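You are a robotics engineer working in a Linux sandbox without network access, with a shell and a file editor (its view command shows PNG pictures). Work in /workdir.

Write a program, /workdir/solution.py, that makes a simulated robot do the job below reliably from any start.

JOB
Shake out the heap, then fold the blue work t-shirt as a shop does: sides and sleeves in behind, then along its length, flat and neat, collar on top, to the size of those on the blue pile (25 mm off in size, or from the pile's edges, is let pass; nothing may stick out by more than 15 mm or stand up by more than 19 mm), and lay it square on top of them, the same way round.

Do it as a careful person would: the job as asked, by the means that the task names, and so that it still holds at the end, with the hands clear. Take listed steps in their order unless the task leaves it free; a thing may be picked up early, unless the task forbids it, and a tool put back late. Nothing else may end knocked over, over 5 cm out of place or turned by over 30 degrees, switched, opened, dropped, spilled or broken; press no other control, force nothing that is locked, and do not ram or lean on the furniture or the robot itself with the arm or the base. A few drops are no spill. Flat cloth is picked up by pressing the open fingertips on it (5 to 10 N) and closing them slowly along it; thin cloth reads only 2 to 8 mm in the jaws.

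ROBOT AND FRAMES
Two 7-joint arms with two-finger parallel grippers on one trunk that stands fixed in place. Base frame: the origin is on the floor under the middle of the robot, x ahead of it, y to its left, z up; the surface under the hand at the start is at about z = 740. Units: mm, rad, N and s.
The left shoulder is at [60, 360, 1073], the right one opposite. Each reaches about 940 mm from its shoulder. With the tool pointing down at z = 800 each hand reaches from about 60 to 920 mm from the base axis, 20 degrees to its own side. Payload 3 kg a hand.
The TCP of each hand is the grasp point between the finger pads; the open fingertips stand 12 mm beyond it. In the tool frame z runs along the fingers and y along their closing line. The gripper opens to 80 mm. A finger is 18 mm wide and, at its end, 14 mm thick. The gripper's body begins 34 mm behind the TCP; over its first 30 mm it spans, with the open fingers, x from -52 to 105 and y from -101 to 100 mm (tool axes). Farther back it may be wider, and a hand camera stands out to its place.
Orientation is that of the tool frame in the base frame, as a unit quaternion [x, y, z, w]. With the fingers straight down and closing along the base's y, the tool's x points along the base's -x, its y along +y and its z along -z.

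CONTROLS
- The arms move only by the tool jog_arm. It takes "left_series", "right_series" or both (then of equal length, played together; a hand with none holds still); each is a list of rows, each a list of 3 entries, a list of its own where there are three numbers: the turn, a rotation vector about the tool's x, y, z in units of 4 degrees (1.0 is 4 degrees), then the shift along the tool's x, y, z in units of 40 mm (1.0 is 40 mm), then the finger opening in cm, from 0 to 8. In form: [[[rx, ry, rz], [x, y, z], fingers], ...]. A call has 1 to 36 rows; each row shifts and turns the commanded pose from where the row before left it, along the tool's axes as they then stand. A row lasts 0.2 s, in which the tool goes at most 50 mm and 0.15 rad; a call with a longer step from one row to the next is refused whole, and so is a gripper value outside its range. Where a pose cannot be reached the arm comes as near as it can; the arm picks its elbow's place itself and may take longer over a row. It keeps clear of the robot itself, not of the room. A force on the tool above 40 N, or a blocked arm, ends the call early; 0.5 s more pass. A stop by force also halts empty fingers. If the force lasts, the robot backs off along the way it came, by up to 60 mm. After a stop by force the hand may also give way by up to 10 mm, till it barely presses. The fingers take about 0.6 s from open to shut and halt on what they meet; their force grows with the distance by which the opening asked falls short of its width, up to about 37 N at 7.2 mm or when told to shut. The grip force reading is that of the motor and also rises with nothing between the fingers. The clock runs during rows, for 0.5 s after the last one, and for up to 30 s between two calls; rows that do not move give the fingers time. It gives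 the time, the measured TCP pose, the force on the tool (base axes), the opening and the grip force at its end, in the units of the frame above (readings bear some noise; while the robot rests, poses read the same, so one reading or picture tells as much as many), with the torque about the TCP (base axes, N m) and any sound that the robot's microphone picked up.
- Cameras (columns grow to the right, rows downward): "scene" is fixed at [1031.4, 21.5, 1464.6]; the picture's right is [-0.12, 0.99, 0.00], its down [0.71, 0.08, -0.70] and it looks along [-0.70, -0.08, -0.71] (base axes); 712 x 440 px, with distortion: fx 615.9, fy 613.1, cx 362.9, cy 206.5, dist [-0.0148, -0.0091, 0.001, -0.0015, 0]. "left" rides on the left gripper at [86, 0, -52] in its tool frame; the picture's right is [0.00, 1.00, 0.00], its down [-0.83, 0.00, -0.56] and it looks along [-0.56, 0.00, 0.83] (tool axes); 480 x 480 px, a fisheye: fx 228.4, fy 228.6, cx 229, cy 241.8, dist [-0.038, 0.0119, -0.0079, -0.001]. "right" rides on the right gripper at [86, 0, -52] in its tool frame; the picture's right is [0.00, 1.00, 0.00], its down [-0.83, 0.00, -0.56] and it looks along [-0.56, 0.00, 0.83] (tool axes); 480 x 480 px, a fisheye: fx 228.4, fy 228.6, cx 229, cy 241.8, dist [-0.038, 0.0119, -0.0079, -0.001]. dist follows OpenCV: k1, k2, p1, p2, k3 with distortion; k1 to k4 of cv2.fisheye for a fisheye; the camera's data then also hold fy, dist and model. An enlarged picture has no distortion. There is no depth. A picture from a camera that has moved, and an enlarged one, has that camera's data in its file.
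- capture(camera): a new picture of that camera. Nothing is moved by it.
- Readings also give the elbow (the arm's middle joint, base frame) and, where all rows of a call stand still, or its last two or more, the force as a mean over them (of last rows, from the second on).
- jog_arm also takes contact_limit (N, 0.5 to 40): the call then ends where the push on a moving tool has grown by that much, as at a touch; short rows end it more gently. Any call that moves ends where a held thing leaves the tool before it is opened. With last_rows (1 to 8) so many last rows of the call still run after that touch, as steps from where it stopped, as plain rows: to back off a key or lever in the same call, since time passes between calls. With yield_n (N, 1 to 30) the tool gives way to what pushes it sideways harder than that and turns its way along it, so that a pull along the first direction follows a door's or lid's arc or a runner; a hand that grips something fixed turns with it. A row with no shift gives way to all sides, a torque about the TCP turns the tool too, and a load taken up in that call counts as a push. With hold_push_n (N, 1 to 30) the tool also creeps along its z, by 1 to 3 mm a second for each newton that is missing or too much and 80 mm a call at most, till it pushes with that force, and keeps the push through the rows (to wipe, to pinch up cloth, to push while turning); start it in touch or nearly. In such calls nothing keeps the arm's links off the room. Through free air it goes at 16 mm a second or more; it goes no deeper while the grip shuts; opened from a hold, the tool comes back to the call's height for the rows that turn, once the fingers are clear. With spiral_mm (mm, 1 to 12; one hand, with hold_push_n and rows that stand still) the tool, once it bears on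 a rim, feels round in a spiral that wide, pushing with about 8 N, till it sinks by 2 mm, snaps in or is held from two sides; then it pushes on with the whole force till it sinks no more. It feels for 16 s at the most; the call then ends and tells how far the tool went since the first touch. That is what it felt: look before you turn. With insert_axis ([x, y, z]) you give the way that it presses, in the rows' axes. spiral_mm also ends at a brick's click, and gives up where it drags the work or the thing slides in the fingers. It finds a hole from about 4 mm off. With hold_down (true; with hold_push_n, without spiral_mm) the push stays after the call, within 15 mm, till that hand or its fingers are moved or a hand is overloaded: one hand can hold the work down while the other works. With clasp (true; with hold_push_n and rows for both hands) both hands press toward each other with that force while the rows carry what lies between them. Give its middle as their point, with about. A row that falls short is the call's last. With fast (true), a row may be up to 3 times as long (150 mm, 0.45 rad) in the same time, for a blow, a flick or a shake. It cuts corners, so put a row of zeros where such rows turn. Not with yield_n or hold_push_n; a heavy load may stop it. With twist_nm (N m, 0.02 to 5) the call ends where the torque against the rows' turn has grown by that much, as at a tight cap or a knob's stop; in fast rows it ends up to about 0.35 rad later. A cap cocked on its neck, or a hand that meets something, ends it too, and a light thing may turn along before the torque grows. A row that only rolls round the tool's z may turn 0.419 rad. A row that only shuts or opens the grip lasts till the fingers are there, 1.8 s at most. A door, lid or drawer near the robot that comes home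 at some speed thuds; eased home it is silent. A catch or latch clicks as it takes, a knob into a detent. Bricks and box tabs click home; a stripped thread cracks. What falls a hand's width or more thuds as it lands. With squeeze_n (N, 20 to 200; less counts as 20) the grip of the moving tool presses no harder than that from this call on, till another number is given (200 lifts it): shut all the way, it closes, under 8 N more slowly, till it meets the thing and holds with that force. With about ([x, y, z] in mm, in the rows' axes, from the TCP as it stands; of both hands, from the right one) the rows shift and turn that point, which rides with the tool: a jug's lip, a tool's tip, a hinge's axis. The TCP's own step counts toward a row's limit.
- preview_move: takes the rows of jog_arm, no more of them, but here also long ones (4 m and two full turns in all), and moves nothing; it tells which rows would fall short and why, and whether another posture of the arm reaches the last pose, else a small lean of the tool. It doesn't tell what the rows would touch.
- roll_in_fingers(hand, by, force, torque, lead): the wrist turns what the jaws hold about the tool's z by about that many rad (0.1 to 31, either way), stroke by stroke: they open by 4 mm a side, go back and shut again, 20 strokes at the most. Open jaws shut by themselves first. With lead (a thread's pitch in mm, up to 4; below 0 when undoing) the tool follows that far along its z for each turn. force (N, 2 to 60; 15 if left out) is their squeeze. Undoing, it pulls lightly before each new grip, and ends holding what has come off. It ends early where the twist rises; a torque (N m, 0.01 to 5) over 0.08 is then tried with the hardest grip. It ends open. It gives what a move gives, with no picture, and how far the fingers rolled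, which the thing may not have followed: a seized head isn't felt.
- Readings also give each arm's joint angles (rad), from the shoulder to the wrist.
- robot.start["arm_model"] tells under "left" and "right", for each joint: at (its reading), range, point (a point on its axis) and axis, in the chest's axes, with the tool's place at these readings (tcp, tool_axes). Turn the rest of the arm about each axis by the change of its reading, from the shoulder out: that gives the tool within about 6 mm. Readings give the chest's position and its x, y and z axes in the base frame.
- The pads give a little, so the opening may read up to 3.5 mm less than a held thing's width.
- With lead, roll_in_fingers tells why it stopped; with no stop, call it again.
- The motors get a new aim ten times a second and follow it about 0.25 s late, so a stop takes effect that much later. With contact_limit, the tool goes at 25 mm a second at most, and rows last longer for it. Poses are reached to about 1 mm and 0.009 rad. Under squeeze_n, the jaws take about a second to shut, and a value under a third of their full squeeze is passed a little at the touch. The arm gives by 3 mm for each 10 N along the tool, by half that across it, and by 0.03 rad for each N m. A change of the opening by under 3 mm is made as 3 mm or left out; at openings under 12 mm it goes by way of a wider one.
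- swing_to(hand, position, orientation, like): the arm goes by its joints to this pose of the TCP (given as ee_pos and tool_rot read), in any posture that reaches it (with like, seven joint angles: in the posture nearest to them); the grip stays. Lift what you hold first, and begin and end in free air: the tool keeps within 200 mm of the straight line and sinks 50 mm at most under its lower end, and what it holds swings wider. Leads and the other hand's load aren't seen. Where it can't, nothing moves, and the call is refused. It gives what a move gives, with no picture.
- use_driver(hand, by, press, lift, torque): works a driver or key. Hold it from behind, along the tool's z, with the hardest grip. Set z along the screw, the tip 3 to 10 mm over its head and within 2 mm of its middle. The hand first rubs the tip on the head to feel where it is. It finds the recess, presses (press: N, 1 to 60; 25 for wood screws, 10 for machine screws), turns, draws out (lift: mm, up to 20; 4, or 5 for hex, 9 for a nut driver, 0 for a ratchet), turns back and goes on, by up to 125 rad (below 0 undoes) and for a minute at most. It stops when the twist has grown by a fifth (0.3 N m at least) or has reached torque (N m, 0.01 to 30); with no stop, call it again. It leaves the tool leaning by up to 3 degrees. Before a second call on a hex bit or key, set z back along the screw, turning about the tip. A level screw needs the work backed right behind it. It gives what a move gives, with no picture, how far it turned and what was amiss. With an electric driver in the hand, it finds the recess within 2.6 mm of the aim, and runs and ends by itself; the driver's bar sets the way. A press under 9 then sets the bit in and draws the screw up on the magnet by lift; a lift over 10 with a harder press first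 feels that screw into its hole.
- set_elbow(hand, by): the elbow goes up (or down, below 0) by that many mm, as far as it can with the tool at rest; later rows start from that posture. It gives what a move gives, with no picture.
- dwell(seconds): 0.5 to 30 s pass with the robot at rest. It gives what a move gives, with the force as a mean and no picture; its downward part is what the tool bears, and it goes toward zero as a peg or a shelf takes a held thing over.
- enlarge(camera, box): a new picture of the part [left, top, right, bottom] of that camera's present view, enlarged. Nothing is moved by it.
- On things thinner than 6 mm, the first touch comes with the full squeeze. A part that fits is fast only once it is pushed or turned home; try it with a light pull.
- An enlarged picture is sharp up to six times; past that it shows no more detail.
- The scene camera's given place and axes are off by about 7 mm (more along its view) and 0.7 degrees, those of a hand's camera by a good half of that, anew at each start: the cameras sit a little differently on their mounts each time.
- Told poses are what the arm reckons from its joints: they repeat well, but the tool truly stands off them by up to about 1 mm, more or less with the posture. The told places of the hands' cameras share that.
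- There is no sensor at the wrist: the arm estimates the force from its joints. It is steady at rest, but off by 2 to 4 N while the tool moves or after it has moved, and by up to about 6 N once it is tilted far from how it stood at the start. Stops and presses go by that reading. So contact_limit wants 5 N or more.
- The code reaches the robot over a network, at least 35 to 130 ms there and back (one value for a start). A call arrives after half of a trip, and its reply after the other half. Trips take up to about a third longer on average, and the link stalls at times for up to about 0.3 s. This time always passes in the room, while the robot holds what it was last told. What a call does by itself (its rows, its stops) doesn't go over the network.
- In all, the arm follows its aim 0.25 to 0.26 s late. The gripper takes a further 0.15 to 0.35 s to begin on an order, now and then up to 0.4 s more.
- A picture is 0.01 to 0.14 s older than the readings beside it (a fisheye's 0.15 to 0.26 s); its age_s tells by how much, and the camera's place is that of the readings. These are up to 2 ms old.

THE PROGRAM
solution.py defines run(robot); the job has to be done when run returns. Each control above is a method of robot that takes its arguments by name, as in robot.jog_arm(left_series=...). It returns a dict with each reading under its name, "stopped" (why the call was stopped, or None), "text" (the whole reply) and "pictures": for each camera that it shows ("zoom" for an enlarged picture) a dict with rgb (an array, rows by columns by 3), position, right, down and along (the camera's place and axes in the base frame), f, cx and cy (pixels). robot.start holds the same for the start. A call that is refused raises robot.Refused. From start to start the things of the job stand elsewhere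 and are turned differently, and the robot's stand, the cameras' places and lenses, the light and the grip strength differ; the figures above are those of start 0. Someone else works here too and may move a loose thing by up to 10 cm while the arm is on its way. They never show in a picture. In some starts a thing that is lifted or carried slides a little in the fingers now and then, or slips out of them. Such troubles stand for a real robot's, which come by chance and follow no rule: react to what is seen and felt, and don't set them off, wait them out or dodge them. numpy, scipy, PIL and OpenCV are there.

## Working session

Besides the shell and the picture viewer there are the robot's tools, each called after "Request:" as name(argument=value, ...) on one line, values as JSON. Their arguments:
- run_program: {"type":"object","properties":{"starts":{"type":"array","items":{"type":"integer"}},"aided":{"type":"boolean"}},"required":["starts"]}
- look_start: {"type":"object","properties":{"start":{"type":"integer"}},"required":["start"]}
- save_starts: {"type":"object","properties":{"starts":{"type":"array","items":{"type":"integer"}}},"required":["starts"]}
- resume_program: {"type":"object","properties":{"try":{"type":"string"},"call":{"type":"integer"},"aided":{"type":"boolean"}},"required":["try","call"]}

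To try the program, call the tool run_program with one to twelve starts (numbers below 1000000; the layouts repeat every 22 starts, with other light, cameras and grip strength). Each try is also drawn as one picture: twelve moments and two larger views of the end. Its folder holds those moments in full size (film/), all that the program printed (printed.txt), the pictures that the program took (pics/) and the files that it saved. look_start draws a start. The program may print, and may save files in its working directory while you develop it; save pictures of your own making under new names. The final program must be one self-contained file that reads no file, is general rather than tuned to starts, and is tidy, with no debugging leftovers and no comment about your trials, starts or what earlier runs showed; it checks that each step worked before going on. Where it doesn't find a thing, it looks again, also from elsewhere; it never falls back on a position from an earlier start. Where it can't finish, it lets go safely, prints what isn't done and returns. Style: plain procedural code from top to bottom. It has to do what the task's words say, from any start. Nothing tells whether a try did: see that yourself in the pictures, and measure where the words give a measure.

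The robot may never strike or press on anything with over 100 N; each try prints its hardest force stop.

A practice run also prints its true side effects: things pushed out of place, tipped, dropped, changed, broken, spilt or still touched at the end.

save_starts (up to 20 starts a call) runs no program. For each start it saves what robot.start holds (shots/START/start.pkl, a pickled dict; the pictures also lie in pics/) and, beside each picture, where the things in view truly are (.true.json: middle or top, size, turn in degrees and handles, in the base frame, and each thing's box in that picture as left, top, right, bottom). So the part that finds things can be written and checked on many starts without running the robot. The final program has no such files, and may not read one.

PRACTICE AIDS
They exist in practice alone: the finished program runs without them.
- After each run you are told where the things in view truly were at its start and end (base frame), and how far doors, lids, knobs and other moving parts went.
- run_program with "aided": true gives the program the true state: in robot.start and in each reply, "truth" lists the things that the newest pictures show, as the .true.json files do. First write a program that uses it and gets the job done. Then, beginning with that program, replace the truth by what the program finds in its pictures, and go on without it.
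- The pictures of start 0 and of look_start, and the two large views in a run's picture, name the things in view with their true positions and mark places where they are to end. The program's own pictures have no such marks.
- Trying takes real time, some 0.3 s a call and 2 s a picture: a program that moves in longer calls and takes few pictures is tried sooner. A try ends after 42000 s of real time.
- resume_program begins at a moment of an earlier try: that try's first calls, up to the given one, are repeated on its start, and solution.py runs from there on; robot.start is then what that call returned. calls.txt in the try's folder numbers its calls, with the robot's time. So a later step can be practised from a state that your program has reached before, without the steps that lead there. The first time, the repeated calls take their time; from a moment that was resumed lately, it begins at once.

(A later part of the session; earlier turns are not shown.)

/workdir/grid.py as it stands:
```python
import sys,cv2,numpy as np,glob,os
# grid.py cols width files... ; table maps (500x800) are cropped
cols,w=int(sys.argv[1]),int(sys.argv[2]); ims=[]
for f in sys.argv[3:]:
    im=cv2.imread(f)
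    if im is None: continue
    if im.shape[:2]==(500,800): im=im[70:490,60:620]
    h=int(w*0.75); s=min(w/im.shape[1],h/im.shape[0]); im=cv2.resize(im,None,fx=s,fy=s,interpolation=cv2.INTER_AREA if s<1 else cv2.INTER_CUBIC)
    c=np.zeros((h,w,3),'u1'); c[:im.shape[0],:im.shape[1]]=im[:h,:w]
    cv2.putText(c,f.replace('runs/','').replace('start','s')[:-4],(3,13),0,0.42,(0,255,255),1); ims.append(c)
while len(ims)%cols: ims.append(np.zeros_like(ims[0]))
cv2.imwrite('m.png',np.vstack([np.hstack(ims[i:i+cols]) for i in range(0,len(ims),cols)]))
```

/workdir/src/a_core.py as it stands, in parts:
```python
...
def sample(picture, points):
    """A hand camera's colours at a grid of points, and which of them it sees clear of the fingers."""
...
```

Request:
run_program(starts=[0,1,2,3,4,5,6,7,8,9,10,11], aided=true)

```text
start 0: the program ran to its end; ended at 10 s after 6 calls; force stops 0; side effects: none; picture: runs/017_start0/film.png
truly, at the start (base frame, mm): blue work t-shirt middle [649.0, -9.0, 784.0], its own corners (two of the hem, then the upper outer ends) [[631.0, 84.0, 744.0], [669.0, -18.0, 742.0], [513.0, 58.0, 752.0], [702.0, 65.0, 741.0]], the middle of its top edge [628.0, -123.0, 744.0], 12% lying open
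truly, at the end (base frame, mm): blue work t-shirt middle [649.0, -9.0, 784.0], its own corners (two of the hem, then the upper outer ends) [[631.0, 84.0, 744.0], [669.0, -18.0, 742.0], [513.0, 58.0, 752.0], [702.0, 65.0, 741.0]], the middle of its top edge [628.0, -123.0, 744.0], 12% lying open

start 1: the program ran to its end; ended at 10 s after 6 calls; force stops 0; side effects: none; picture: runs/017_start1/film.png
truly, at the start (base frame, mm): blue work t-shirt middle [536.0, 62.0, 784.0], its own corners (two of the hem, then the upper outer ends) [[516.0, 155.0, 744.0], [557.0, 54.0, 742.0], [398.0, 125.0, 752.0], [588.0, 139.0, 741.0]], the middle of its top edge [519.0, -52.0, 744.0], 12% lying open
truly, at the end (base frame, mm): blue work t-shirt middle [536.0, 62.0, 784.0], its own corners (two of the hem, then the upper outer ends) [[516.0, 155.0, 744.0], [557.0, 54.0, 742.0], [398.0, 125.0, 752.0], [588.0, 139.0, 741.0]], the middle of its top edge [519.0, -52.0, 744.0], 12% lying open

start 2: the program ran to its end; ended at 10 s after 6 calls; force stops 0; side effects: none; picture: runs/017_start2/film.png
truly, at the start (base frame, mm): blue work t-shirt middle [613.0, 98.0, 784.0], its own corners (two of the hem, then the upper outer ends) [[568.0, 182.0, 744.0], [635.0, 96.0, 742.0], [463.0, 120.0, 752.0], [641.0, 185.0, 741.0]], the middle of its top edge [629.0, -17.0, 744.0], 12% lying open
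truly, at the end (base frame, mm): blue work t-shirt middle [613.0, 98.0, 784.0], its own corners (two of the hem, then the upper outer ends) [[568.0, 182.0, 744.0], [635.0, 96.0, 742.0], [463.0, 120.0, 752.0], [641.0, 185.0, 741.0]], the middle of its top edge [629.0, -17.0, 744.0], 12% lying open

start 3: the program ran to its end; ended at 10 s after 6 calls; force stops 0; side effects: none; picture: runs/017_start3/film.png
truly, at the start (base frame, mm): blue work t-shirt middle [585.0, 31.0, 784.0], its own corners (two of the hem, then the upper outer ends) [[567.0, 124.0, 744.0], [605.0, 22.0, 742.0], [449.0, 98.0, 752.0], [638.0, 105.0, 741.0]], the middle of its top edge [564.0, -83.0, 744.0], 12% lying open
truly, at the end (base frame, mm): blue work t-shirt middle [585.0, 31.0, 784.0], its own corners (two of the hem, then the upper outer ends) [[567.0, 124.0, 744.0], [605.0, 22.0, 742.0], [449.0, 98.0, 752.0], [638.0, 105.0, 741.0]], the middle of its top edge [564.0, -83.0, 744.0], 12% lying open

start 4: the program ran to its end; ended at 10 s after 6 calls; force stops 0; side effects: none; picture: runs/017_start4/film.png
truly, at the start (base frame, mm): blue work t-shirt middle [607.0, -131.0, 784.0], its own corners (two of the hem, then the upper outer ends) [[598.0, -37.0, 744.0], [627.0, -142.0, 742.0], [478.0, -53.0, 752.0], [667.0, -62.0, 741.0]], the middle of its top edge [577.0, -243.0, 744.0], 12% lying open
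truly, at the end (base frame, mm): blue work t-shirt middle [607.0, -131.0, 784.0], its own corners (two of the hem, then the upper outer ends) [[598.0, -37.0, 744.0], [627.0, -142.0, 742.0], [478.0, -53.0, 752.0], [667.0, -62.0, 741.0]], the middle of its top edge [577.0, -243.0, 744.0], 12% lying open

start 5: the program ran to its end; ended at 10 s after 6 calls; force stops 0; side effects: none; picture: runs/017_start5/film.png
truly, at the start (base frame, mm): blue work t-shirt middle [496.0, 8.0, 784.0], its own corners (two of the hem, then the upper outer ends) [[475.0, 101.0, 744.0], [517.0, 0.0, 742.0], [358.0, 71.0, 752.0], [547.0, 84.0, 741.0]], the middle of its top edge [479.0, -106.0, 744.0], 12% lying open
truly, at the end (base frame, mm): blue work t-shirt middle [496.0, 8.0, 784.0], its own corners (two of the hem, then the upper outer ends) [[475.0, 101.0, 744.0], [517.0, 0.0, 742.0], [358.0, 71.0, 752.0], [547.0, 84.0, 741.0]], the middle of its top edge [479.0, -106.0, 744.0], 12% lying open

start 6: the program ran to its end; ended at 11 s after 6 calls; force stops 0; side effects: none; picture: runs/017_start6/film.png
truly, at the start (base frame, mm): blue work t-shirt middle [607.0, -18.0, 784.0], its own corners (two of the hem, then the upper outer ends) [[615.0, 77.0, 744.0], [624.0, -32.0, 742.0], [494.0, 84.0, 752.0], [678.0, 39.0, 741.0]], the middle of its top edge [556.0, -122.0, 744.0], 12% lying open
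truly, at the end (base frame, mm): blue work t-shirt middle [607.0, -18.0, 784.0], its own corners (two of the hem, then the upper outer ends) [[615.0, 77.0, 744.0], [624.0, -32.0, 742.0], [494.0, 84.0, 752.0], [678.0, 39.0, 741.0]], the middle of its top edge [556.0, -122.0, 744.0], 12% lying open

start 7: the program crashed; ended at 0 s after 1 calls; force stops 0; side effects: none; picture: runs/017_start7/film.png
truly, at the start (base frame, mm): blue work t-shirt middle [611.0, 59.0, 784.0], its own corners (two of the hem, then the upper outer ends) [[607.0, 154.0, 744.0], [630.0, 47.0, 742.0], [486.0, 144.0, 752.0], [674.0, 124.0, 741.0]], the middle of its top edge [574.0, -51.0, 744.0], 12% lying open
truly, at the end (base frame, mm): blue work t-shirt middle [611.0, 59.0, 784.0], its own corners (two of the hem, then the upper outer ends) [[607.0, 154.0, 744.0], [630.0, 47.0, 742.0], [486.0, 144.0, 752.0], [674.0, 124.0, 741.0]], the middle of its top edge [574.0, -51.0, 744.0], 12% lying open
Traceback (most recent call last):
  File "solution.py", line 641, in run
    survey()
    ~~~~~~^^
  File "solution.py", line 301, in survey
    pictures = look(390, left=(400, 120), right=(450, -680))
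  File "solution.py", line 248, in look
    move(500, rest=2, **goals)
    ~~~~^^^^^^^^^^^^^^^^^^^^^^
  File "solution.py", line 150, in move
    return play(route(speed, rest, **goals), fast=True)
  File "solution.py", line 102, in play
    state["reply"] = state["robot"].jog_arm(**series, **options)
                     ~~~~~~~~~~~~~~~~~~~~~~^^^^^^^^^^^^^^^^^^^^^
Refused: 8.008 is not a number from 0 to 8

start 8: the program ran to its end; ended at 10 s after 6 calls; force stops 0; side effects: none; picture: runs/017_start8/film.png
truly, at the start (base frame, mm): blue work t-shirt middle [673.0, 89.0, 784.0], its own corners (two of the hem, then the upper outer ends) [[627.0, 173.0, 744.0], [695.0, 87.0, 742.0], [523.0, 111.0, 752.0], [701.0, 176.0, 741.0]], the middle of its top edge [689.0, -25.0, 744.0], 12% lying open
truly, at the end (base frame, mm): blue work t-shirt middle [673.0, 89.0, 784.0], its own corners (two of the hem, then the upper outer ends) [[627.0, 173.0, 744.0], [695.0, 87.0, 742.0], [523.0, 111.0, 752.0], [701.0, 176.0, 741.0]], the middle of its top edge [689.0, -25.0, 744.0], 12% lying open

start 9: the program crashed; ended at 0 s after 1 calls; force stops 0; side effects: none; picture: runs/017_start9/film.png
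truly, at the start (base frame, mm): blue work t-shirt middle [555.0, 3.0, 784.0], its own corners (two of the hem, then the upper outer ends) [[566.0, 97.0, 744.0], [571.0, -12.0, 742.0], [445.0, 108.0, 752.0], [628.0, 57.0, 741.0]], the middle of its top edge [501.0, -100.0, 744.0], 12% lying open
truly, at the end (base frame, mm): blue work t-shirt middle [555.0, 3.0, 784.0], its own corners (two of the hem, then the upper outer ends) [[566.0, 97.0, 744.0], [571.0, -12.0, 742.0], [445.0, 108.0, 752.0], [628.0, 57.0, 741.0]], the middle of its top edge [501.0, -100.0, 744.0], 12% lying open
Traceback (most recent call last):
  File "solution.py", line 641, in run
    survey()
    ~~~~~~^^
  File "solution.py", line 301, in survey
    pictures = look(390, left=(400, 120), right=(450, -680))
  File "solution.py", line 248, in look
    move(500, rest=2, **goals)
    ~~~~^^^^^^^^^^^^^^^^^^^^^^
  File "solution.py", line 150, in move
    return play(route(speed, rest, **goals), fast=True)
  File "solution.py", line 102, in play
    state["reply"] = state["robot"].jog_arm(**series, **options)
                     ~~~~~~~~~~~~~~~~~~~~~~^^^^^^^^^^^^^^^^^^^^^
Refused: 8.008 is not a number from 0 to 8

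start 10: the program ran to its end; ended at 10 s after 6 calls; force stops 0; side effects: none; picture: runs/017_start10/film.png
truly, at the start (base frame, mm): blue work t-shirt middle [624.0, 22.0, 784.0], its own corners (two of the hem, then the upper outer ends) [[612.0, 117.0, 744.0], [644.0, 12.0, 742.0], [493.0, 98.0, 752.0], [682.0, 93.0, 741.0]], the middle of its top edge [597.0, -90.0, 744.0], 12% lying open
truly, at the end (base frame, mm): blue work t-shirt middle [624.0, 22.0, 784.0], its own corners (two of the hem, then the upper outer ends) [[612.0, 117.0, 744.0], [644.0, 12.0, 742.0], [493.0, 98.0, 752.0], [682.0, 93.0, 741.0]], the middle of its top edge [597.0, -90.0, 744.0], 12% lying open

start 11: the program ran to its end; ended at 10 s after 6 calls; force stops 0; side effects: none; picture: runs/017_start11/film.png
truly, at the start (base frame, mm): blue work t-shirt middle [519.0, -59.0, 784.0], its own corners (two of the hem, then the upper outer ends) [[538.0, 34.0, 744.0], [534.0, -75.0, 742.0], [418.0, 54.0, 752.0], [596.0, -10.0, 741.0]], the middle of its top edge [457.0, -157.0, 744.0], 12% lying open
truly, at the end (base frame, mm): blue work t-shirt middle [519.0, -59.0, 784.0], its own corners (two of the hem, then the upper outer ends) [[538.0, 34.0, 744.0], [534.0, -75.0, 742.0], [418.0, 54.0, 752.0], [596.0, -10.0, 741.0]], the middle of its top edge [457.0, -157.0, 744.0], 12% lying open
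```

```bash
cd /workdir && python3 grid.py 5 400 $(for s in 0 1 2 3 4 5 6 8 10 11; do echo runs/017_start$s/d02_up_left.png; done; for s in 0 1 2 3 4 5 6 8 10 11; do echo runs/017_start$s/d03_up_right.png; done); for s in 0 1 2 3 4 5 6 8 10 11; do grep survey runs/017_start$s/log.txt | cut -c1-110; done
```

```text
[survey] t=2.0 wall=3 near=384.0 left=172.0 pile=[600.1, -716.9] pile_left=-541.0 own [[631, 84, 744], [669, -
[survey] t=2.0 wall=3 near=246.0 left=176.0 pile=[467.4, -768.6] pile_left=-597.0 own [[516, 155, 744], [557, 
[survey] t=2.2 wall=3 near=340.0 left=218.0 pile=[554.3, -731.9] pile_left=-565.0 own [[568, 182, 744], [635, 
[survey] t=2.0 wall=3 near=284.0 left=228.0 pile=[494.2, -733.1] pile_left=-563.0 own [[567, 124, 744], [605, 
[survey] t=1.8 wall=3 near=344.0 left=80.0 pile=[541.2, -850.5] pile_left=-689.0 own [[598, -37, 744], [627, -
[survey] t=2.2 wall=3 near=242.0 left=234.0 pile=[456.6, -666.6] pile_left=-501.0 own [[475, 101, 744], [517, 
[survey] t=2.2 wall=3 near=344.0 left=174.0 pile=[542.5, -781.2] pile_left=-617.0 own [[615, 77, 744], [624, -
[survey] t=2.4 wall=3 near=382.0 left=274.0 pile=[606.3, -615.5] pile_left=-437.0 own [[627, 173, 744], [695, 
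[survey] t=2.0 wall=3 near=336.0 left=-106.0 pile=[552.6, -742.0] pile_left=-579.0 own [[612, 117, 744], [644,
[survey] t=1.8 wall=2 near=292.0 left=176.0 pile=[512.5, -785.9] pile_left=-617.0 own [[538, 34, 744], [534, -
```

View /workdir/m.png

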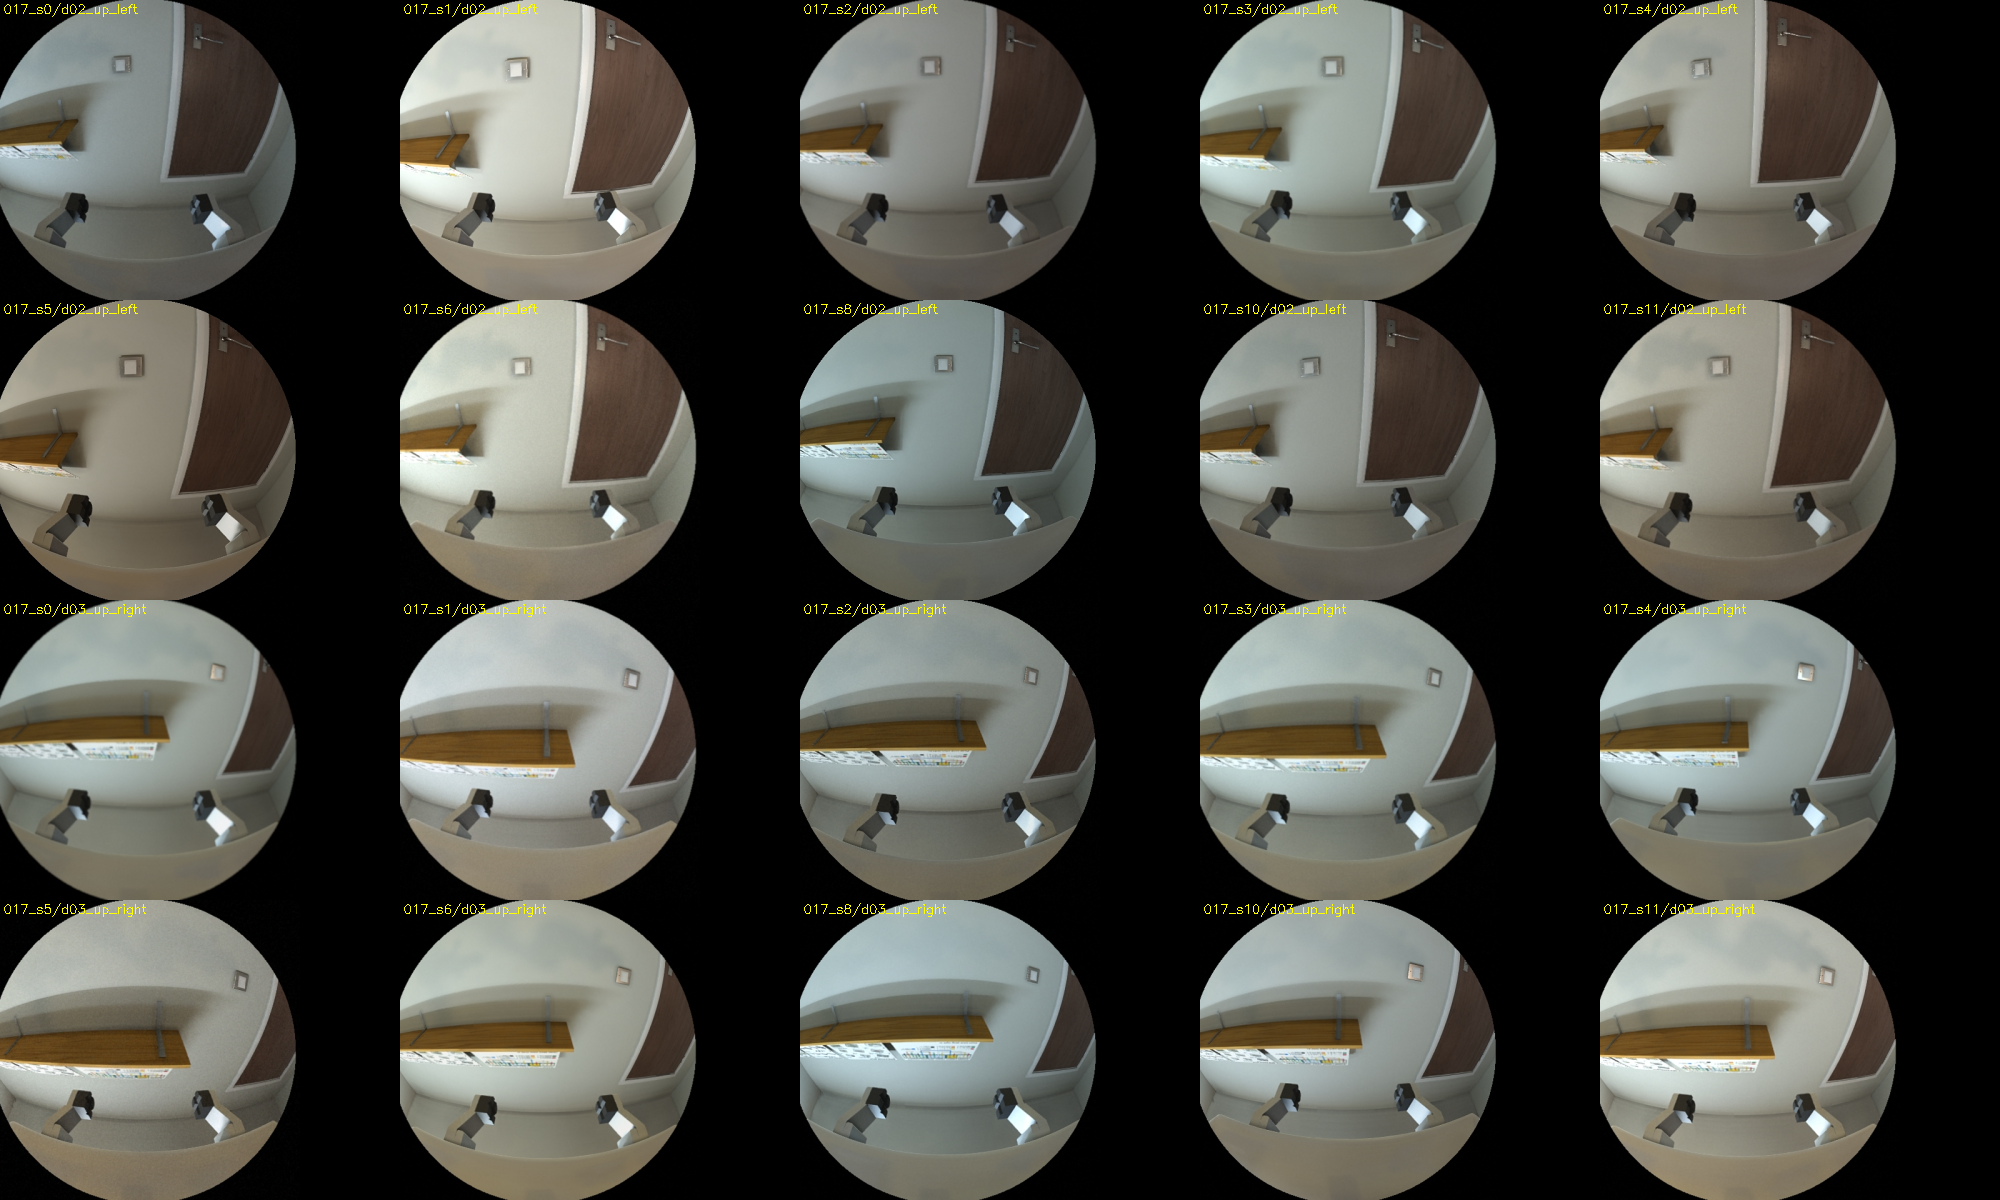

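```bash
cd /workdir && python3 - <<'E'
import pickle,numpy as np,cv2
from scipy import optimize
def ray(p,u,v):
    x=(u-p['cx'])/p['f']; y=(v-p['cy'])/p['fy']; r=np.hypot(x,y); k=p['dist']
    t=optimize.brentq(lambda t:t*(1+k[0]*t**2+k[1]*t**4+k[2]*t**6+k[3]*t**8)-r,0,1.3)
    return np.sin(t)*(x*np.array(p['right'])+y*np.array(p['down']))/r+np.cos(t)*np.array(p['along'])
for s,near,left in ((1,246,176),(5,242,234),(3,284,228),(0,384,172)):
    P=pickle.load(open(f'runs/017_start{s}/up.pkl','rb')); A=np.zeros((3,3)); b=np.zeros(3)
    for p in P:
        c=p['rgb'].astype(float); m=((c[...,0]-c[...,2])/(c[...,0]+c[...,2]+10)>0.4); m[:170]=0; m[300:]=0; m[:,330:]=0
        if p is P[0]: m[:,200:]=0
        n,l,st,_=cv2.connectedComponentsWithStats(m.astype('u1')); m=l==1+np.argmax(st[1:,4])
        v,u=np.nonzero(m); sc=v+0.5*u; i=np.argmax(sc); d=ray(p,u[i],v[i]); print(u[i],v[i],end=' | ')
        M=np.eye(3)-np.outer(d,d); A+=M; b+=M@np.array(p['position'])
    X=np.linalg.solve(A,b); print(s,np.round(X),round(X[0]-near),round(X[1]-left))
E
python3 grid.py 2 700 runs/017_start10/d01_table.png runs/017_start4/d01_table.png
```

```text
80 266 | 277 262 | 1 [ 829. -191. 1497.] 583 -367
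94 266 | 301 266 | 5 [ 822. -139. 1495.] 580 -373
103 249 | 296 247 | 3 [ 881. -135. 1492.] 597 -363
99 228 | 268 222 | 0 [ 974. -193. 1484.] 590 -365
```

View /workdir/m.png

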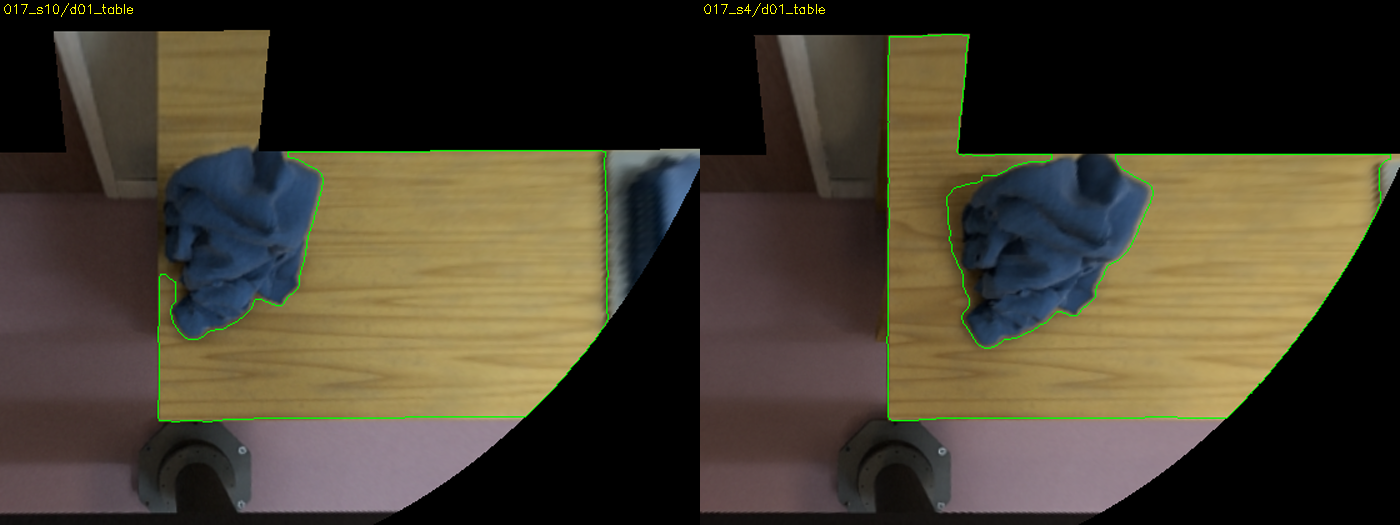

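```bash
cd /workdir && python3 - <<'E'
import pickle,numpy as np,cv2
exec(open('src/a_core.py').read())
ims=[]
for s in (0,1,2,3,4,5,6,8,10,11):
    P,st,T=pickle.load(open(f'runs/017_start{s}/k01.pkl','rb'))
    F=sorted([t for t in T if 'folded' in t['name'] or 'board' in t['name']],key=lambda t:-t['centre'][2])
    print(s,[(t['centre'][:2],t['yaw']+90,t['size'][:2]) for t in F])
    c=np.array(F[0]['centre'][:2]); r,cc=np.indices((480,400))
    pts=np.stack([c[0]+240-r,c[1]+200-cc,np.full(r.shape,787)],-1)
    ims.append(sample(P['right'],pts)[0][...,::-1])
cv2.imwrite('m.png',np.vstack([np.hstack(ims[:5]),np.hstack(ims[5:])]))
st=pickle.load(open('shots/0/start.pkl','rb')); print([j['range'] for j in st['arm_model']['left']['joints']] if 'joints' in st['arm_model']['left'] else st['arm_model']['left'])
E
grep -v "^   jog" runs/016_start3/log.txt | cut -c1-250
```

```text
0 [([619.0, -714.0], 7.0, [286.0, 372.0]), ([634.0, -700.0], 5.0, [286.0, 372.0]), ([625.0, -709.0], 6.0, [320.0, 390.0])]
1 [([473.0, -777.0], -4.0, [286.0, 372.0]), ([490.0, -778.0], -6.0, [286.0, 372.0]), ([480.0, -773.0], -5.0, [320.0, 390.0])]
2 [([564.0, -738.0], 0.0, [286.0, 372.0]), ([581.0, -734.0], -2.0, [286.0, 372.0]), ([571.0, -734.0], -1.0, [320.0, 390.0])]
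3 [([509.0, -727.0], -2.0, [286.0, 372.0]), ([526.0, -726.0], -4.0, [286.0, 372.0]), ([516.0, -724.0], -3.0, [320.0, 390.0])]
4 [([550.0, -863.0], 1.0, [286.0, 372.0]), ([567.0, -857.0], -1.0, [286.0, 372.0]), ([556.0, -859.0], 0.0, [320.0, 390.0])]
5 [([465.0, -664.0], 2.0, [286.0, 372.0]), ([482.0, -658.0], -1.0, [286.0, 372.0]), ([472.0, -660.0], 0.0, [320.0, 390.0])]
6 [([548.0, -787.0], 2.0, [286.0, 372.0]), ([566.0, -781.0], -1.0, [286.0, 372.0]), ([555.0, -783.0], 0.0, [320.0, 390.0])]
8 [([624.0, -615.0], -6.0, [286.0, 372.0]), ([640.0, -617.0], -9.0, [286.0, 372.0]), ([631.0, -612.0], -8.0, [320.0, 390.0])]
10 [([572.0, -752.0], 2.0, [286.0, 372.0]), ([588.0, -745.0], 0.0, [286.0, 372.0]), ([578.0, -748.0], 1.0, [320.0, 390.0])]
11 [([523.0, -785.0], 4.0, [286.0, 372.0]), ([539.0, -776.0], 1.0, [286.0, 372.0]), ([530.0, -780.0], 3.0, [320.0, 390.0])]
{'at': [0.19042, -0.02513, 0.10332, 2.12773, 0.00262, 1.03952, 0.29322], 'range': [[-2.86234, 2.86234], [-1.72788, 1.72788], [-2.86234, 2.86234], [0.10472, 3.03687], [-2.86234, 2.86234], [-0.57596, 3.12414], [-3.64774, 2.07694]], 'point': [[60.0, 360.0, 0.0], [60.0, 360.0, 0.0], [52.2, 361.5, 315.9], [131.1, 337.6, 318.0], [488.0, 230.0, 194.3], [488.0, 230.0, 194.3], [572.2, 204.7, 87.2]], 'axis': [[0.0, 0.0, -1.0], [0.1893, 0.9819, 0.0], [0.0247, -0.0048, -0.9997], [0.2896, 0.9572, 0.0026], [-0.8253, 0.2483, 0.5072], [0.2883, 0.9575, 0.0003], [0.0006, -0.0005, 1.0]], 'slides': [False, False, False, False, False, False, False], 'tcp': [572.2, 204.7, -12.8], 'tool_axes': [[-1.0, -0.0008, 0.0006], [-0.0008, 1.0, 0.0005], [-0.0006, 0.0005, -1.0]]}
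[([533.0, -288.0, 777.0], -92.0), ([550.0, -288.0, 757.0], -94.0)] [([540.0, -284.0, 744.0], -93.0)]
[pinched] t=178.1 wall=188 own [[705, 107, 753], [696, 13, 757], [529, 47, 745], [548, 157, 753]] neck [690, 78, 779] top 800.0 open 0.23
[hang] t=181.5 wall=251 own [[447, 94, 1134], [441, 10, 1141], [410, 44, 983], [415, 153, 992]] neck [427, 78, 1161] top 1179.0 open 0.07
[over] t=184.4 wall=301 own [[385, -234, 1132], [378, -318, 1140], [346, -284, 982], [352, -174, 987]] neck [365, -250, 1159] top 1179.0 open 0.07
[down] t=189.9 wall=422 own [[701, -236, 819], [690, -326, 814], [534, -292, 796], [548, -182, 804]] neck [681, -257, 840] top 856.0 open 0.21
[([534.0, -288.0, 777.0], -92.0), ([550.0, -288.0, 757.0], -94.0)] [([540.0, -284.0, 744.0], -93.0)]
[end] t=211.7 wall=578 own [[730, -399, 773], [695, -461, 791], [533, -398, 792], [569, -289, 802]] neck [716, -411, 797] top 831.0 open 0.24
```

View /workdir/m.png

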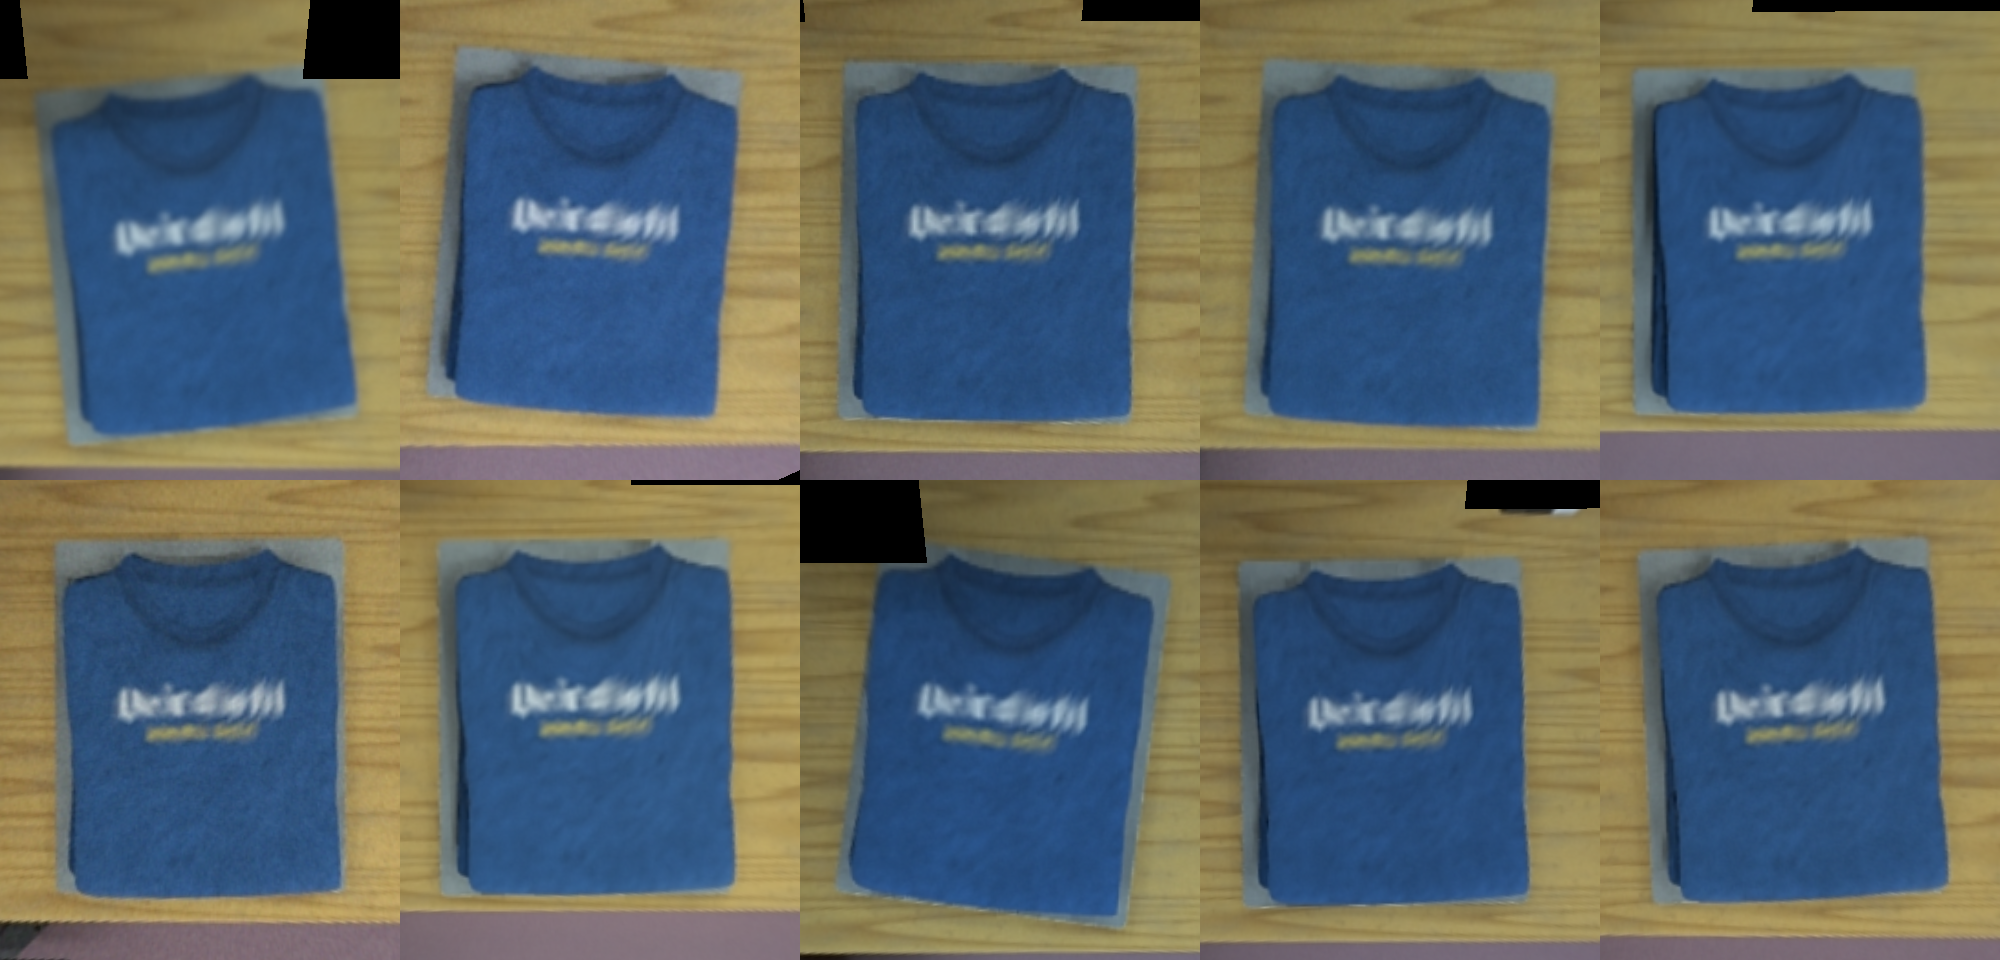

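```bash
cd /workdir && cut -c1-215 runs/011_start3/log.txt | sed -n 1,75p | sed 's/ own .*//' | sed 's/F=\[[^]]*\] //g' | head -64; echo; grep jog runs/016_start3/log.txt | head -4 | cut -c1-260
```

```text
   jog t=2.0 rows=7 | l [495, 120, 1142] err=[0, 0, 0] 0.2deg w=80.0 q=[0.2, -0.1, 0.2, 2.0, 0.1, 1.5, 0.4] | r [545, -680, 1142] err=[0, 0, 0] 0.3deg w=80.0 q=[-0.2, 0.2, -0.3, 1.6, -0.1, 
[survey] t=2.0 wall=3 near=286.0 left=228.0 pile=[496.2, -732.1] pile_left=-561.0
   jog t=3.6 rows=4 | l [611, 58, 1083] err=[0, 0, 1] 0.1deg w=80.0 q=[0.3, 0.4, 0.3, 1.5, 0.0, 1.4, 0.5] 
   jog t=5.1 rows=4 | r [486, -599, 1082] err=[0, 1, 0] 0.2deg w=80.0 q=[-0.2, -0.2, -0.3, 2.3, -0.1, 1.1, -1.5] 
   jog t=6.7 rows=5 | l [459, 74, 778] err=[0, 0, 0] 0.3deg w=60.2 q=[0.4, 0.4, 0.2, 2.4, -0.3, 0.3, 0.5] 
   jog t=7.9 rows=3 | l [460, 74, 755] err=[0, -1, 1] 0.1deg w=60.2 q=[0.4, 0.5, 0.2, 2.4, -0.3, 0.3, 0.5] 
   jog t=14.2 rows=5 | l [460, 74, 755] err=[0, -1, 1] 0.3deg w=6.1 q=[0.4, 0.5, 0.2, 2.4, -0.3, 0.3, 0.5] 
[pinched] t=14.2 wall=316
   jog t=20.2 rows=26 | l [499, -231, 1542] err=[-1, -1, 0] 0.2deg w=6.1 q=[0.6, 0.3, 0.5, 1.0, -0.3, 0.7, 0.3] 
[hang] t=20.2 wall=555
   jog t=25.4 rows=19 | l [500, 430, 1222] err=[0, 0, 0] 0.1deg w=6.1 q=[0.0, -0.4, -0.1, 2.1, -0.1, 1.4, -1.5] | r [540, -171, 1022] err=[0, -1, 0] 0.1deg w=80.0 q=[0.2, 0.1, 0.2, 2.1, -0
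[tail] t=25.4 wall=734 end=[574.2, -28.8] out=[0.1, -1.0]
   jog t=27.6 rows=4 | r [574, -10, 776] err=[1, -1, 0] 0.3deg w=49.9 q=[0.3, 0.7, 0.3, 1.9, -0.3, 0.6, -0.8] 
   jog t=28.8 rows=3 | r [573, -9, 753] err=[1, -1, 0] 0.3deg w=49.9 q=[0.3, 0.8, 0.3, 1.9, -0.4, 0.6, -0.8] 
   jog t=31.9 rows=5 | r [572, -8, 753] err=[1, 0, 0] 0.3deg w=3.8 q=[0.3, 0.8, 0.3, 1.9, -0.4, 0.6, -0.8] 
[pinched] t=31.9 wall=1002
   jog t=37.2 rows=22 | r [720, -352, 972] err=[0, 0, 0] 0.1deg w=3.8 q=[0.1, 0.4, -0.2, 1.7, 0.3, 1.0, -1.8] | l [740, 207, 812] err=[0, -1, 0] 0.4deg w=5.4 q=[0.4, 0.8, -0.2, 1.6, 0.2, 0.
   jog t=39.1 rows=3 | l [740, 206, 812] err=[0, -2, 0] 0.3deg w=55.0 q=[0.4, 0.8, -0.2, 1.6, 0.2, 0.8, -0.9] 
   jog t=40.5 rows=4 | l [740, 207, 962] err=[0, -1, 0] 0.3deg w=55.0 q=[0.4, 0.6, -0.2, 1.6, 0.1, 1.0, -0.9] 
   jog t=42.3 rows=6 | l [575, -12, 1043] err=[0, 0, 1] 0.0deg w=80.0 q=[0.8, 0.4, -0.3, 1.6, 0.2, 1.4, 0.5] 
[third] t=42.3 wall=1344 fit=[1002.8, -324.5, 132.9] miss=4.8
   jog t=44.8 rows=5 | l [483, 32, 774] err=[0, 0, 0] 0.3deg w=50.2 q=[0.8, 0.5, -0.1, 2.2, 0.1, 0.4, -0.3] 
   jog t=46.0 rows=3 | l [484, 32, 755] err=[1, -1, 4] 0.4deg w=50.2 q=[0.8, 0.6, -0.1, 2.2, 0.2, 0.3, -0.3] 
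   jog t=52.3 rows=5 | l [484, 31, 755] err=[1, -1, 4] 0.3deg w=4.2 q=[0.8, 0.6, -0.1, 2.2, 0.2, 0.3, -0.3] 
[pinched] t=52.3 wall=1612
   jog t=55.3 rows=8 | l [579, 150, 1352] err=[-1, 0, 0] 0.2deg w=4.2 q=[0.5, 0.1, -0.2, 1.2, 0.0, 1.8, -1.2] | r [581, -365, 1352] err=[1, 0, 0] 0.2deg w=3.8 q=[0.2, -0.0, -0.2, 1.3, -0.0,
   span 515 pull 0.1
   jog t=56.8 rows=1 | l [579, 157, 1353] err=[-1, 0, 1] 0.2deg w=4.2 q=[0.5, 0.1, -0.2, 1.2, 0.0, 1.8, -1.2] | r [580, -372, 1352] err=[0, 0, 0] 0.2deg w=3.8 q=[0.2, -0.0, -0.2, 1.4, -0.0,
   span 529 pull 1.1
   jog t=57.7 rows=1 | l [579, 164, 1353] err=[-1, 0, 1] 0.2deg w=4.2 q=[0.5, 0.1, -0.2, 1.2, 0.0, 1.8, -1.2] | r [580, -379, 1352] err=[0, 0, 0] 0.2deg w=3.8 q=[0.2, -0.0, -0.2, 1.4, -0.0
   span 543 pull 1.4
   jog t=58.5 rows=1 | l [580, 171, 1352] err=[0, 0, 0] 0.2deg w=4.2 q=[0.5, 0.1, -0.2, 1.2, 0.0, 1.8, -1.2] | r [580, -386, 1352] err=[0, 0, 0] 0.1deg w=3.8 q=[0.2, -0.0, -0.2, 1.3, -0.0, 
   span 557 pull 3.0
   jog t=59.3 rows=1 | l [580, 178, 1352] err=[0, 0, 0] 0.2deg w=4.2 q=[0.5, 0.1, -0.2, 1.2, 0.0, 1.8, -1.2] | r [580, -393, 1352] err=[0, 0, 0] 0.2deg w=3.8 q=[0.2, -0.0, -0.2, 1.3, -0.0, 
   span 571 pull 2.2
   jog t=60.0 rows=1 | l [580, 185, 1352] err=[0, 0, 0] 0.2deg w=4.2 q=[0.5, 0.1, -0.2, 1.2, 0.0, 1.8, -1.3] | r [580, -400, 1352] err=[0, 0, 0] 0.2deg w=3.8 q=[0.2, -0.0, -0.2, 1.3, -0.0
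   span 585 pull 3.7
   jog t=66.8 rows=28 | l [320, 151, 782] err=[0, 1, 0] 0.4deg w=4.2 q=[0.8, 0.2, -0.1, 2.9, 0.1, 0.1, -1.0] | r [320, -425, 782] err=[0, 0, 0] 0.2deg w=3.8 q=[0.1, 0.1, -0.3, 2.9, 0.1, 0.4
[laid] t=66.8 wall=2003
   jog t=68.5 rows=3 | l [320, 150, 782] err=[0, 0, 0] 0.4deg w=30.1 q=[0.8, 0.2, -0.1, 2.9, 0.1, 0.1, -1.0] | r [320, -425, 782] err=[0, 0, 0] 0.2deg w=29.8 q=[0.1, 0.1, -0.3, 2.9, 0.1, 0.
   jog t=69.7 rows=3 | l [320, 176, 872] err=[0, 1, 0] 0.2deg w=30.1 q=[0.7, -0.2, -0.2, 2.9, -0.1, 0.5, -0.9] | r [320, -426, 872] err=[0, -1, 0] 0.4deg w=29.8 q=[0.1, -0.3, -0.3, 2.9, -0.1
   jog t=72.2 rows=9 | l [645, 20, 1103] err=[0, 0, 1] 0.2deg w=80.0 q=[0.6, 0.6, -0.1, 1.2, 0.2, 1.6, 0.5] | r [644, -320, 1102] err=[0, 0, 0] 0.1deg w=80.0 q=[0.0, 0.2, 0.0, 1.7, 0.0, 1.
[faceup] t=72.2 wall=2086 fit=[538.6, -427.2, 96.4] miss=2.2 span=605.8
   jog t=75.2 rows=7 | l [606, 199, 775] err=[0, -1, 1] 0.2deg w=49.9 q=[0.3, 0.6, 0.0, 2.1, -0.0, 0.4, -1.2] | r [643, -405, 774] err=[0, 0, 0] 0.1deg w=49.9 q=[0.1, 0.6, -0.2, 2.1, 0.2, 0.5
   jog t=76.3 rows=3 | l [606, 200, 755] err=[1, -1, 5] 0.3deg w=49.9 q=[0.3, 0.6, 0.0, 2.1, -0.0, 0.4, -1.2] | r [644, -405, 754] err=[0, 0, 3] 0.1deg w=49.9 q=[0.1, 0.7, -0.1, 2.0, 0.2, 0
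   jog t=82.7 rows=5 | l [607, 200, 755] err=[1, -1, 5] 0.3deg w=3.8 q=[0.3, 0.6, 0.0, 2.1, -0.0, 0.4, -1.2] | r [644, -405, 754] err=[0, 0, 3] 0.4deg w=3.8 q=[0.1, 0.7, -0.1, 2.0, 0.2, 0.4
[pinched] t=82.7 wall=2301
   jog t=91.1 rows=38 | l [393, 150, 829] err=[0, 0, 0] 0.4deg w=3.8 q=[0.4, 0.1, 0.1, 2.7, -0.0, 0.3, -1.0] | r [392, -456, 829] err=[0, 0, 0] 0.3deg w=3.8 q=[0.1, 0.0, -0.4, 2.9, 0.0, 0.2
   jog t=92.3 rows=38 | l [320, 151, 764] err=[0, 1, 0] 0.4deg w=3.8 q=[0.6, 0.3, -0.0, 2.9, -0.2, -0.0, -0.7] | r [320, -455, 764] err=[0, 1, 0] 0.3deg w=3.8 q=[0.0, 0.2, -0.3, 2.9, 0.3, 0.
[laid] t=92.3 wall=2561
   jog t=94.7 rows=3 | l [320, 150, 763] err=[0, 0, -1] 0.4deg w=29.8 q=[0.6, 0.3, -0.0, 2.9, -0.2, -0.0, -0.7] | r [320, -455, 764] err=[0, 1, 0] 0.3deg w=29.8 q=[0.0, 0.2, -0.3, 2.9, 0.3, 
   jog t=96.0 rows=3 | l [320, 176, 853] err=[0, 1, -1] 0.3deg w=29.8 q=[0.4, -0.2, 0.3, 2.9, 0.1, 0.4, -1.0] | r [320, -476, 854] err=[0, 0, 0] 0.2deg w=29.8 q=[0.0, -0.2, -0.5, 2.9, -0.2,
   jog t=98.5 rows=9 | l [644, 21, 1102] err=[0, 1, 0] 0.3deg w=80.0 q=[0.4, 0.6, 0.2, 1.2, 0.0, 1.6, 0.5] | r [645, -319, 1102] err=[0, 1, 0] 0.1deg w=80.0 q=[0.4, 0.2, -0.4, 1.7, 0.1, 1.5,
[facedown] t=98.5 wall=2631 fit=[425.0, -463.5, 86.0] miss=3.0 inset=22 yaw=-27.2 hemwidth=361.2 armpit=368.4
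   jog t=100.9 rows=7 | l [768, -4, 775] err=[0, 0, 0] 0.3deg w=45.1 q=[0.4, 1.2, 0.2, 1.0, -0.2, 0.9, 0.1] | r [650, -480, 774] err=[0, 0, 0] 0.2deg w=45.1 q=[0.3, 0.7, -0.5, 2.0, 0.6, 0.
   jog t=102.1 rows=3 | l [769, -5, 756] err=[0, 0, 3] 0.2deg w=45.1 q=[0.4, 1.2, 0.2, 1.0, -0.2, 0.8, 0.1] | r [650, -481, 754] err=[0, 0, 2] 0.2deg w=45.1 q=[0.3, 0.8, -0.4, 1.9, 0.6, 0.6
   jog t=108.4 rows=5 | l [769, -6, 756] err=[0, 0, 3] 0.3deg w=4.8 q=[0.4, 1.2, 0.2, 1.0, -0.2, 0.8, 0.1] | r [650, -481, 754] err=[1, 0, 3] 0.3deg w=3.2 q=[0.3, 0.8, -0.4, 1.9, 0.6, 0.6, 
[pinched] t=108.4 wall=2801
   jog t=111.4 rows=12 | l [417, 6, 770] err=[0, 1, 0] 0.3deg w=4.8 q=[0.5, 0.6, 0.3, 2.0, -0.1, 0.9, 0.3] | r [509, -477, 770] err=[0, 0, 0] 0.3deg w=3.2 q=[0.3, 0.5, -0.4, 2.4, 0.7, 0.3, 0.
   jog t=117.4 rows=3 | l [417, 5, 770] err=[0, 1, 0] 0.2deg w=23.7 q=[0.5, 0.6, 0.3, 2.0, -0.1, 0.9, 0.3] | r [509, -477, 770] err=[0, 0, 0] 0.2deg w=24.3 q=[0.3, 0.5, -0.4, 2.4, 0.7, 0.3, 0
   jog t=118.6 rows=3 | l [391, 6, 860] err=[0, 1, 0] 0.2deg w=23.7 q=[0.4, 0.4, 0.3, 2.1, 0.0, 1.1, 0.3] | r [489, -476, 859] err=[0, 0, -1] 0.2deg w=24.3 q=[0.5, 0.2, -0.8, 2.6, 0.3, 0.5, 
   jog t=120.8 rows=8 | l [584, 19, 1102] err=[-1, -1, 0] 0.3deg w=80.0 q=[0.4, 0.3, 0.2, 1.5, 0.0, 1.5, 0.6] | r [585, -320, 1101] err=[0, 0, -1] 0.2deg w=80.0 q=[0.7, 0.1, -0.6, 1.9, 0.0, 
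[strip] t=120.8 wall=3199 widths=[247.6, 249.7, 245.9, 246.1, 246.2, 250.4, 252.6] span=204.6 hang=662.2 length=690.1
   jog t=125.8 rows=13 | l [547, 161, 849] err=[3, -13, 73] 14.8deg w=52.8 q=[-0.8, 0.7, 1.1, 2.2, -1.0, 0.8, -1.8] | r [372, 105, 862] err=[32, -65, 86] 1.6deg w=52.8 q=[1.2, 0.4, -0.2, 2.2

   jog t=156.2 rows=8 | l [500, 198, 1052] err=[0, -2, 0] 0.4deg F=[2, 1, -1] w=80.0 q=[0.3, -0.2, 0.1, 2.4, 0.0, 1.0, 0.3] | r [508, -919, 772] err=[2, 0, 0] 0.4deg F=[1, 2, -1] w=79.7 q=[1.7, -1.3, -2.3, 1.2, -0.8, 1.2, -2.1] 
   jog t=157.2 rows=2 | r [508, -919, 755] err=[2, 0, 0] 0.5deg F=[0, 0, 0] w=79.7 q=[1.7, -1.3, -2.3, 1.2, -0.8, 1.1, -2.1] 
   jog t=161.1 rows=17 | r [531, -455, 755] err=[1, -1, 0] 0.4deg F=[1, -1, 0] w=79.7 q=[1.8, -0.9, -2.2, 2.3, -1.1, 0.6, -1.1] 
   jog t=162.5 rows=4 | r [529, -479, 903] err=[0, 0, 1] 0.3deg F=[2, 1, 0] w=79.7 q=[1.4, -0.7, -1.7, 2.4, -0.7, 0.8, -1.3] 
```

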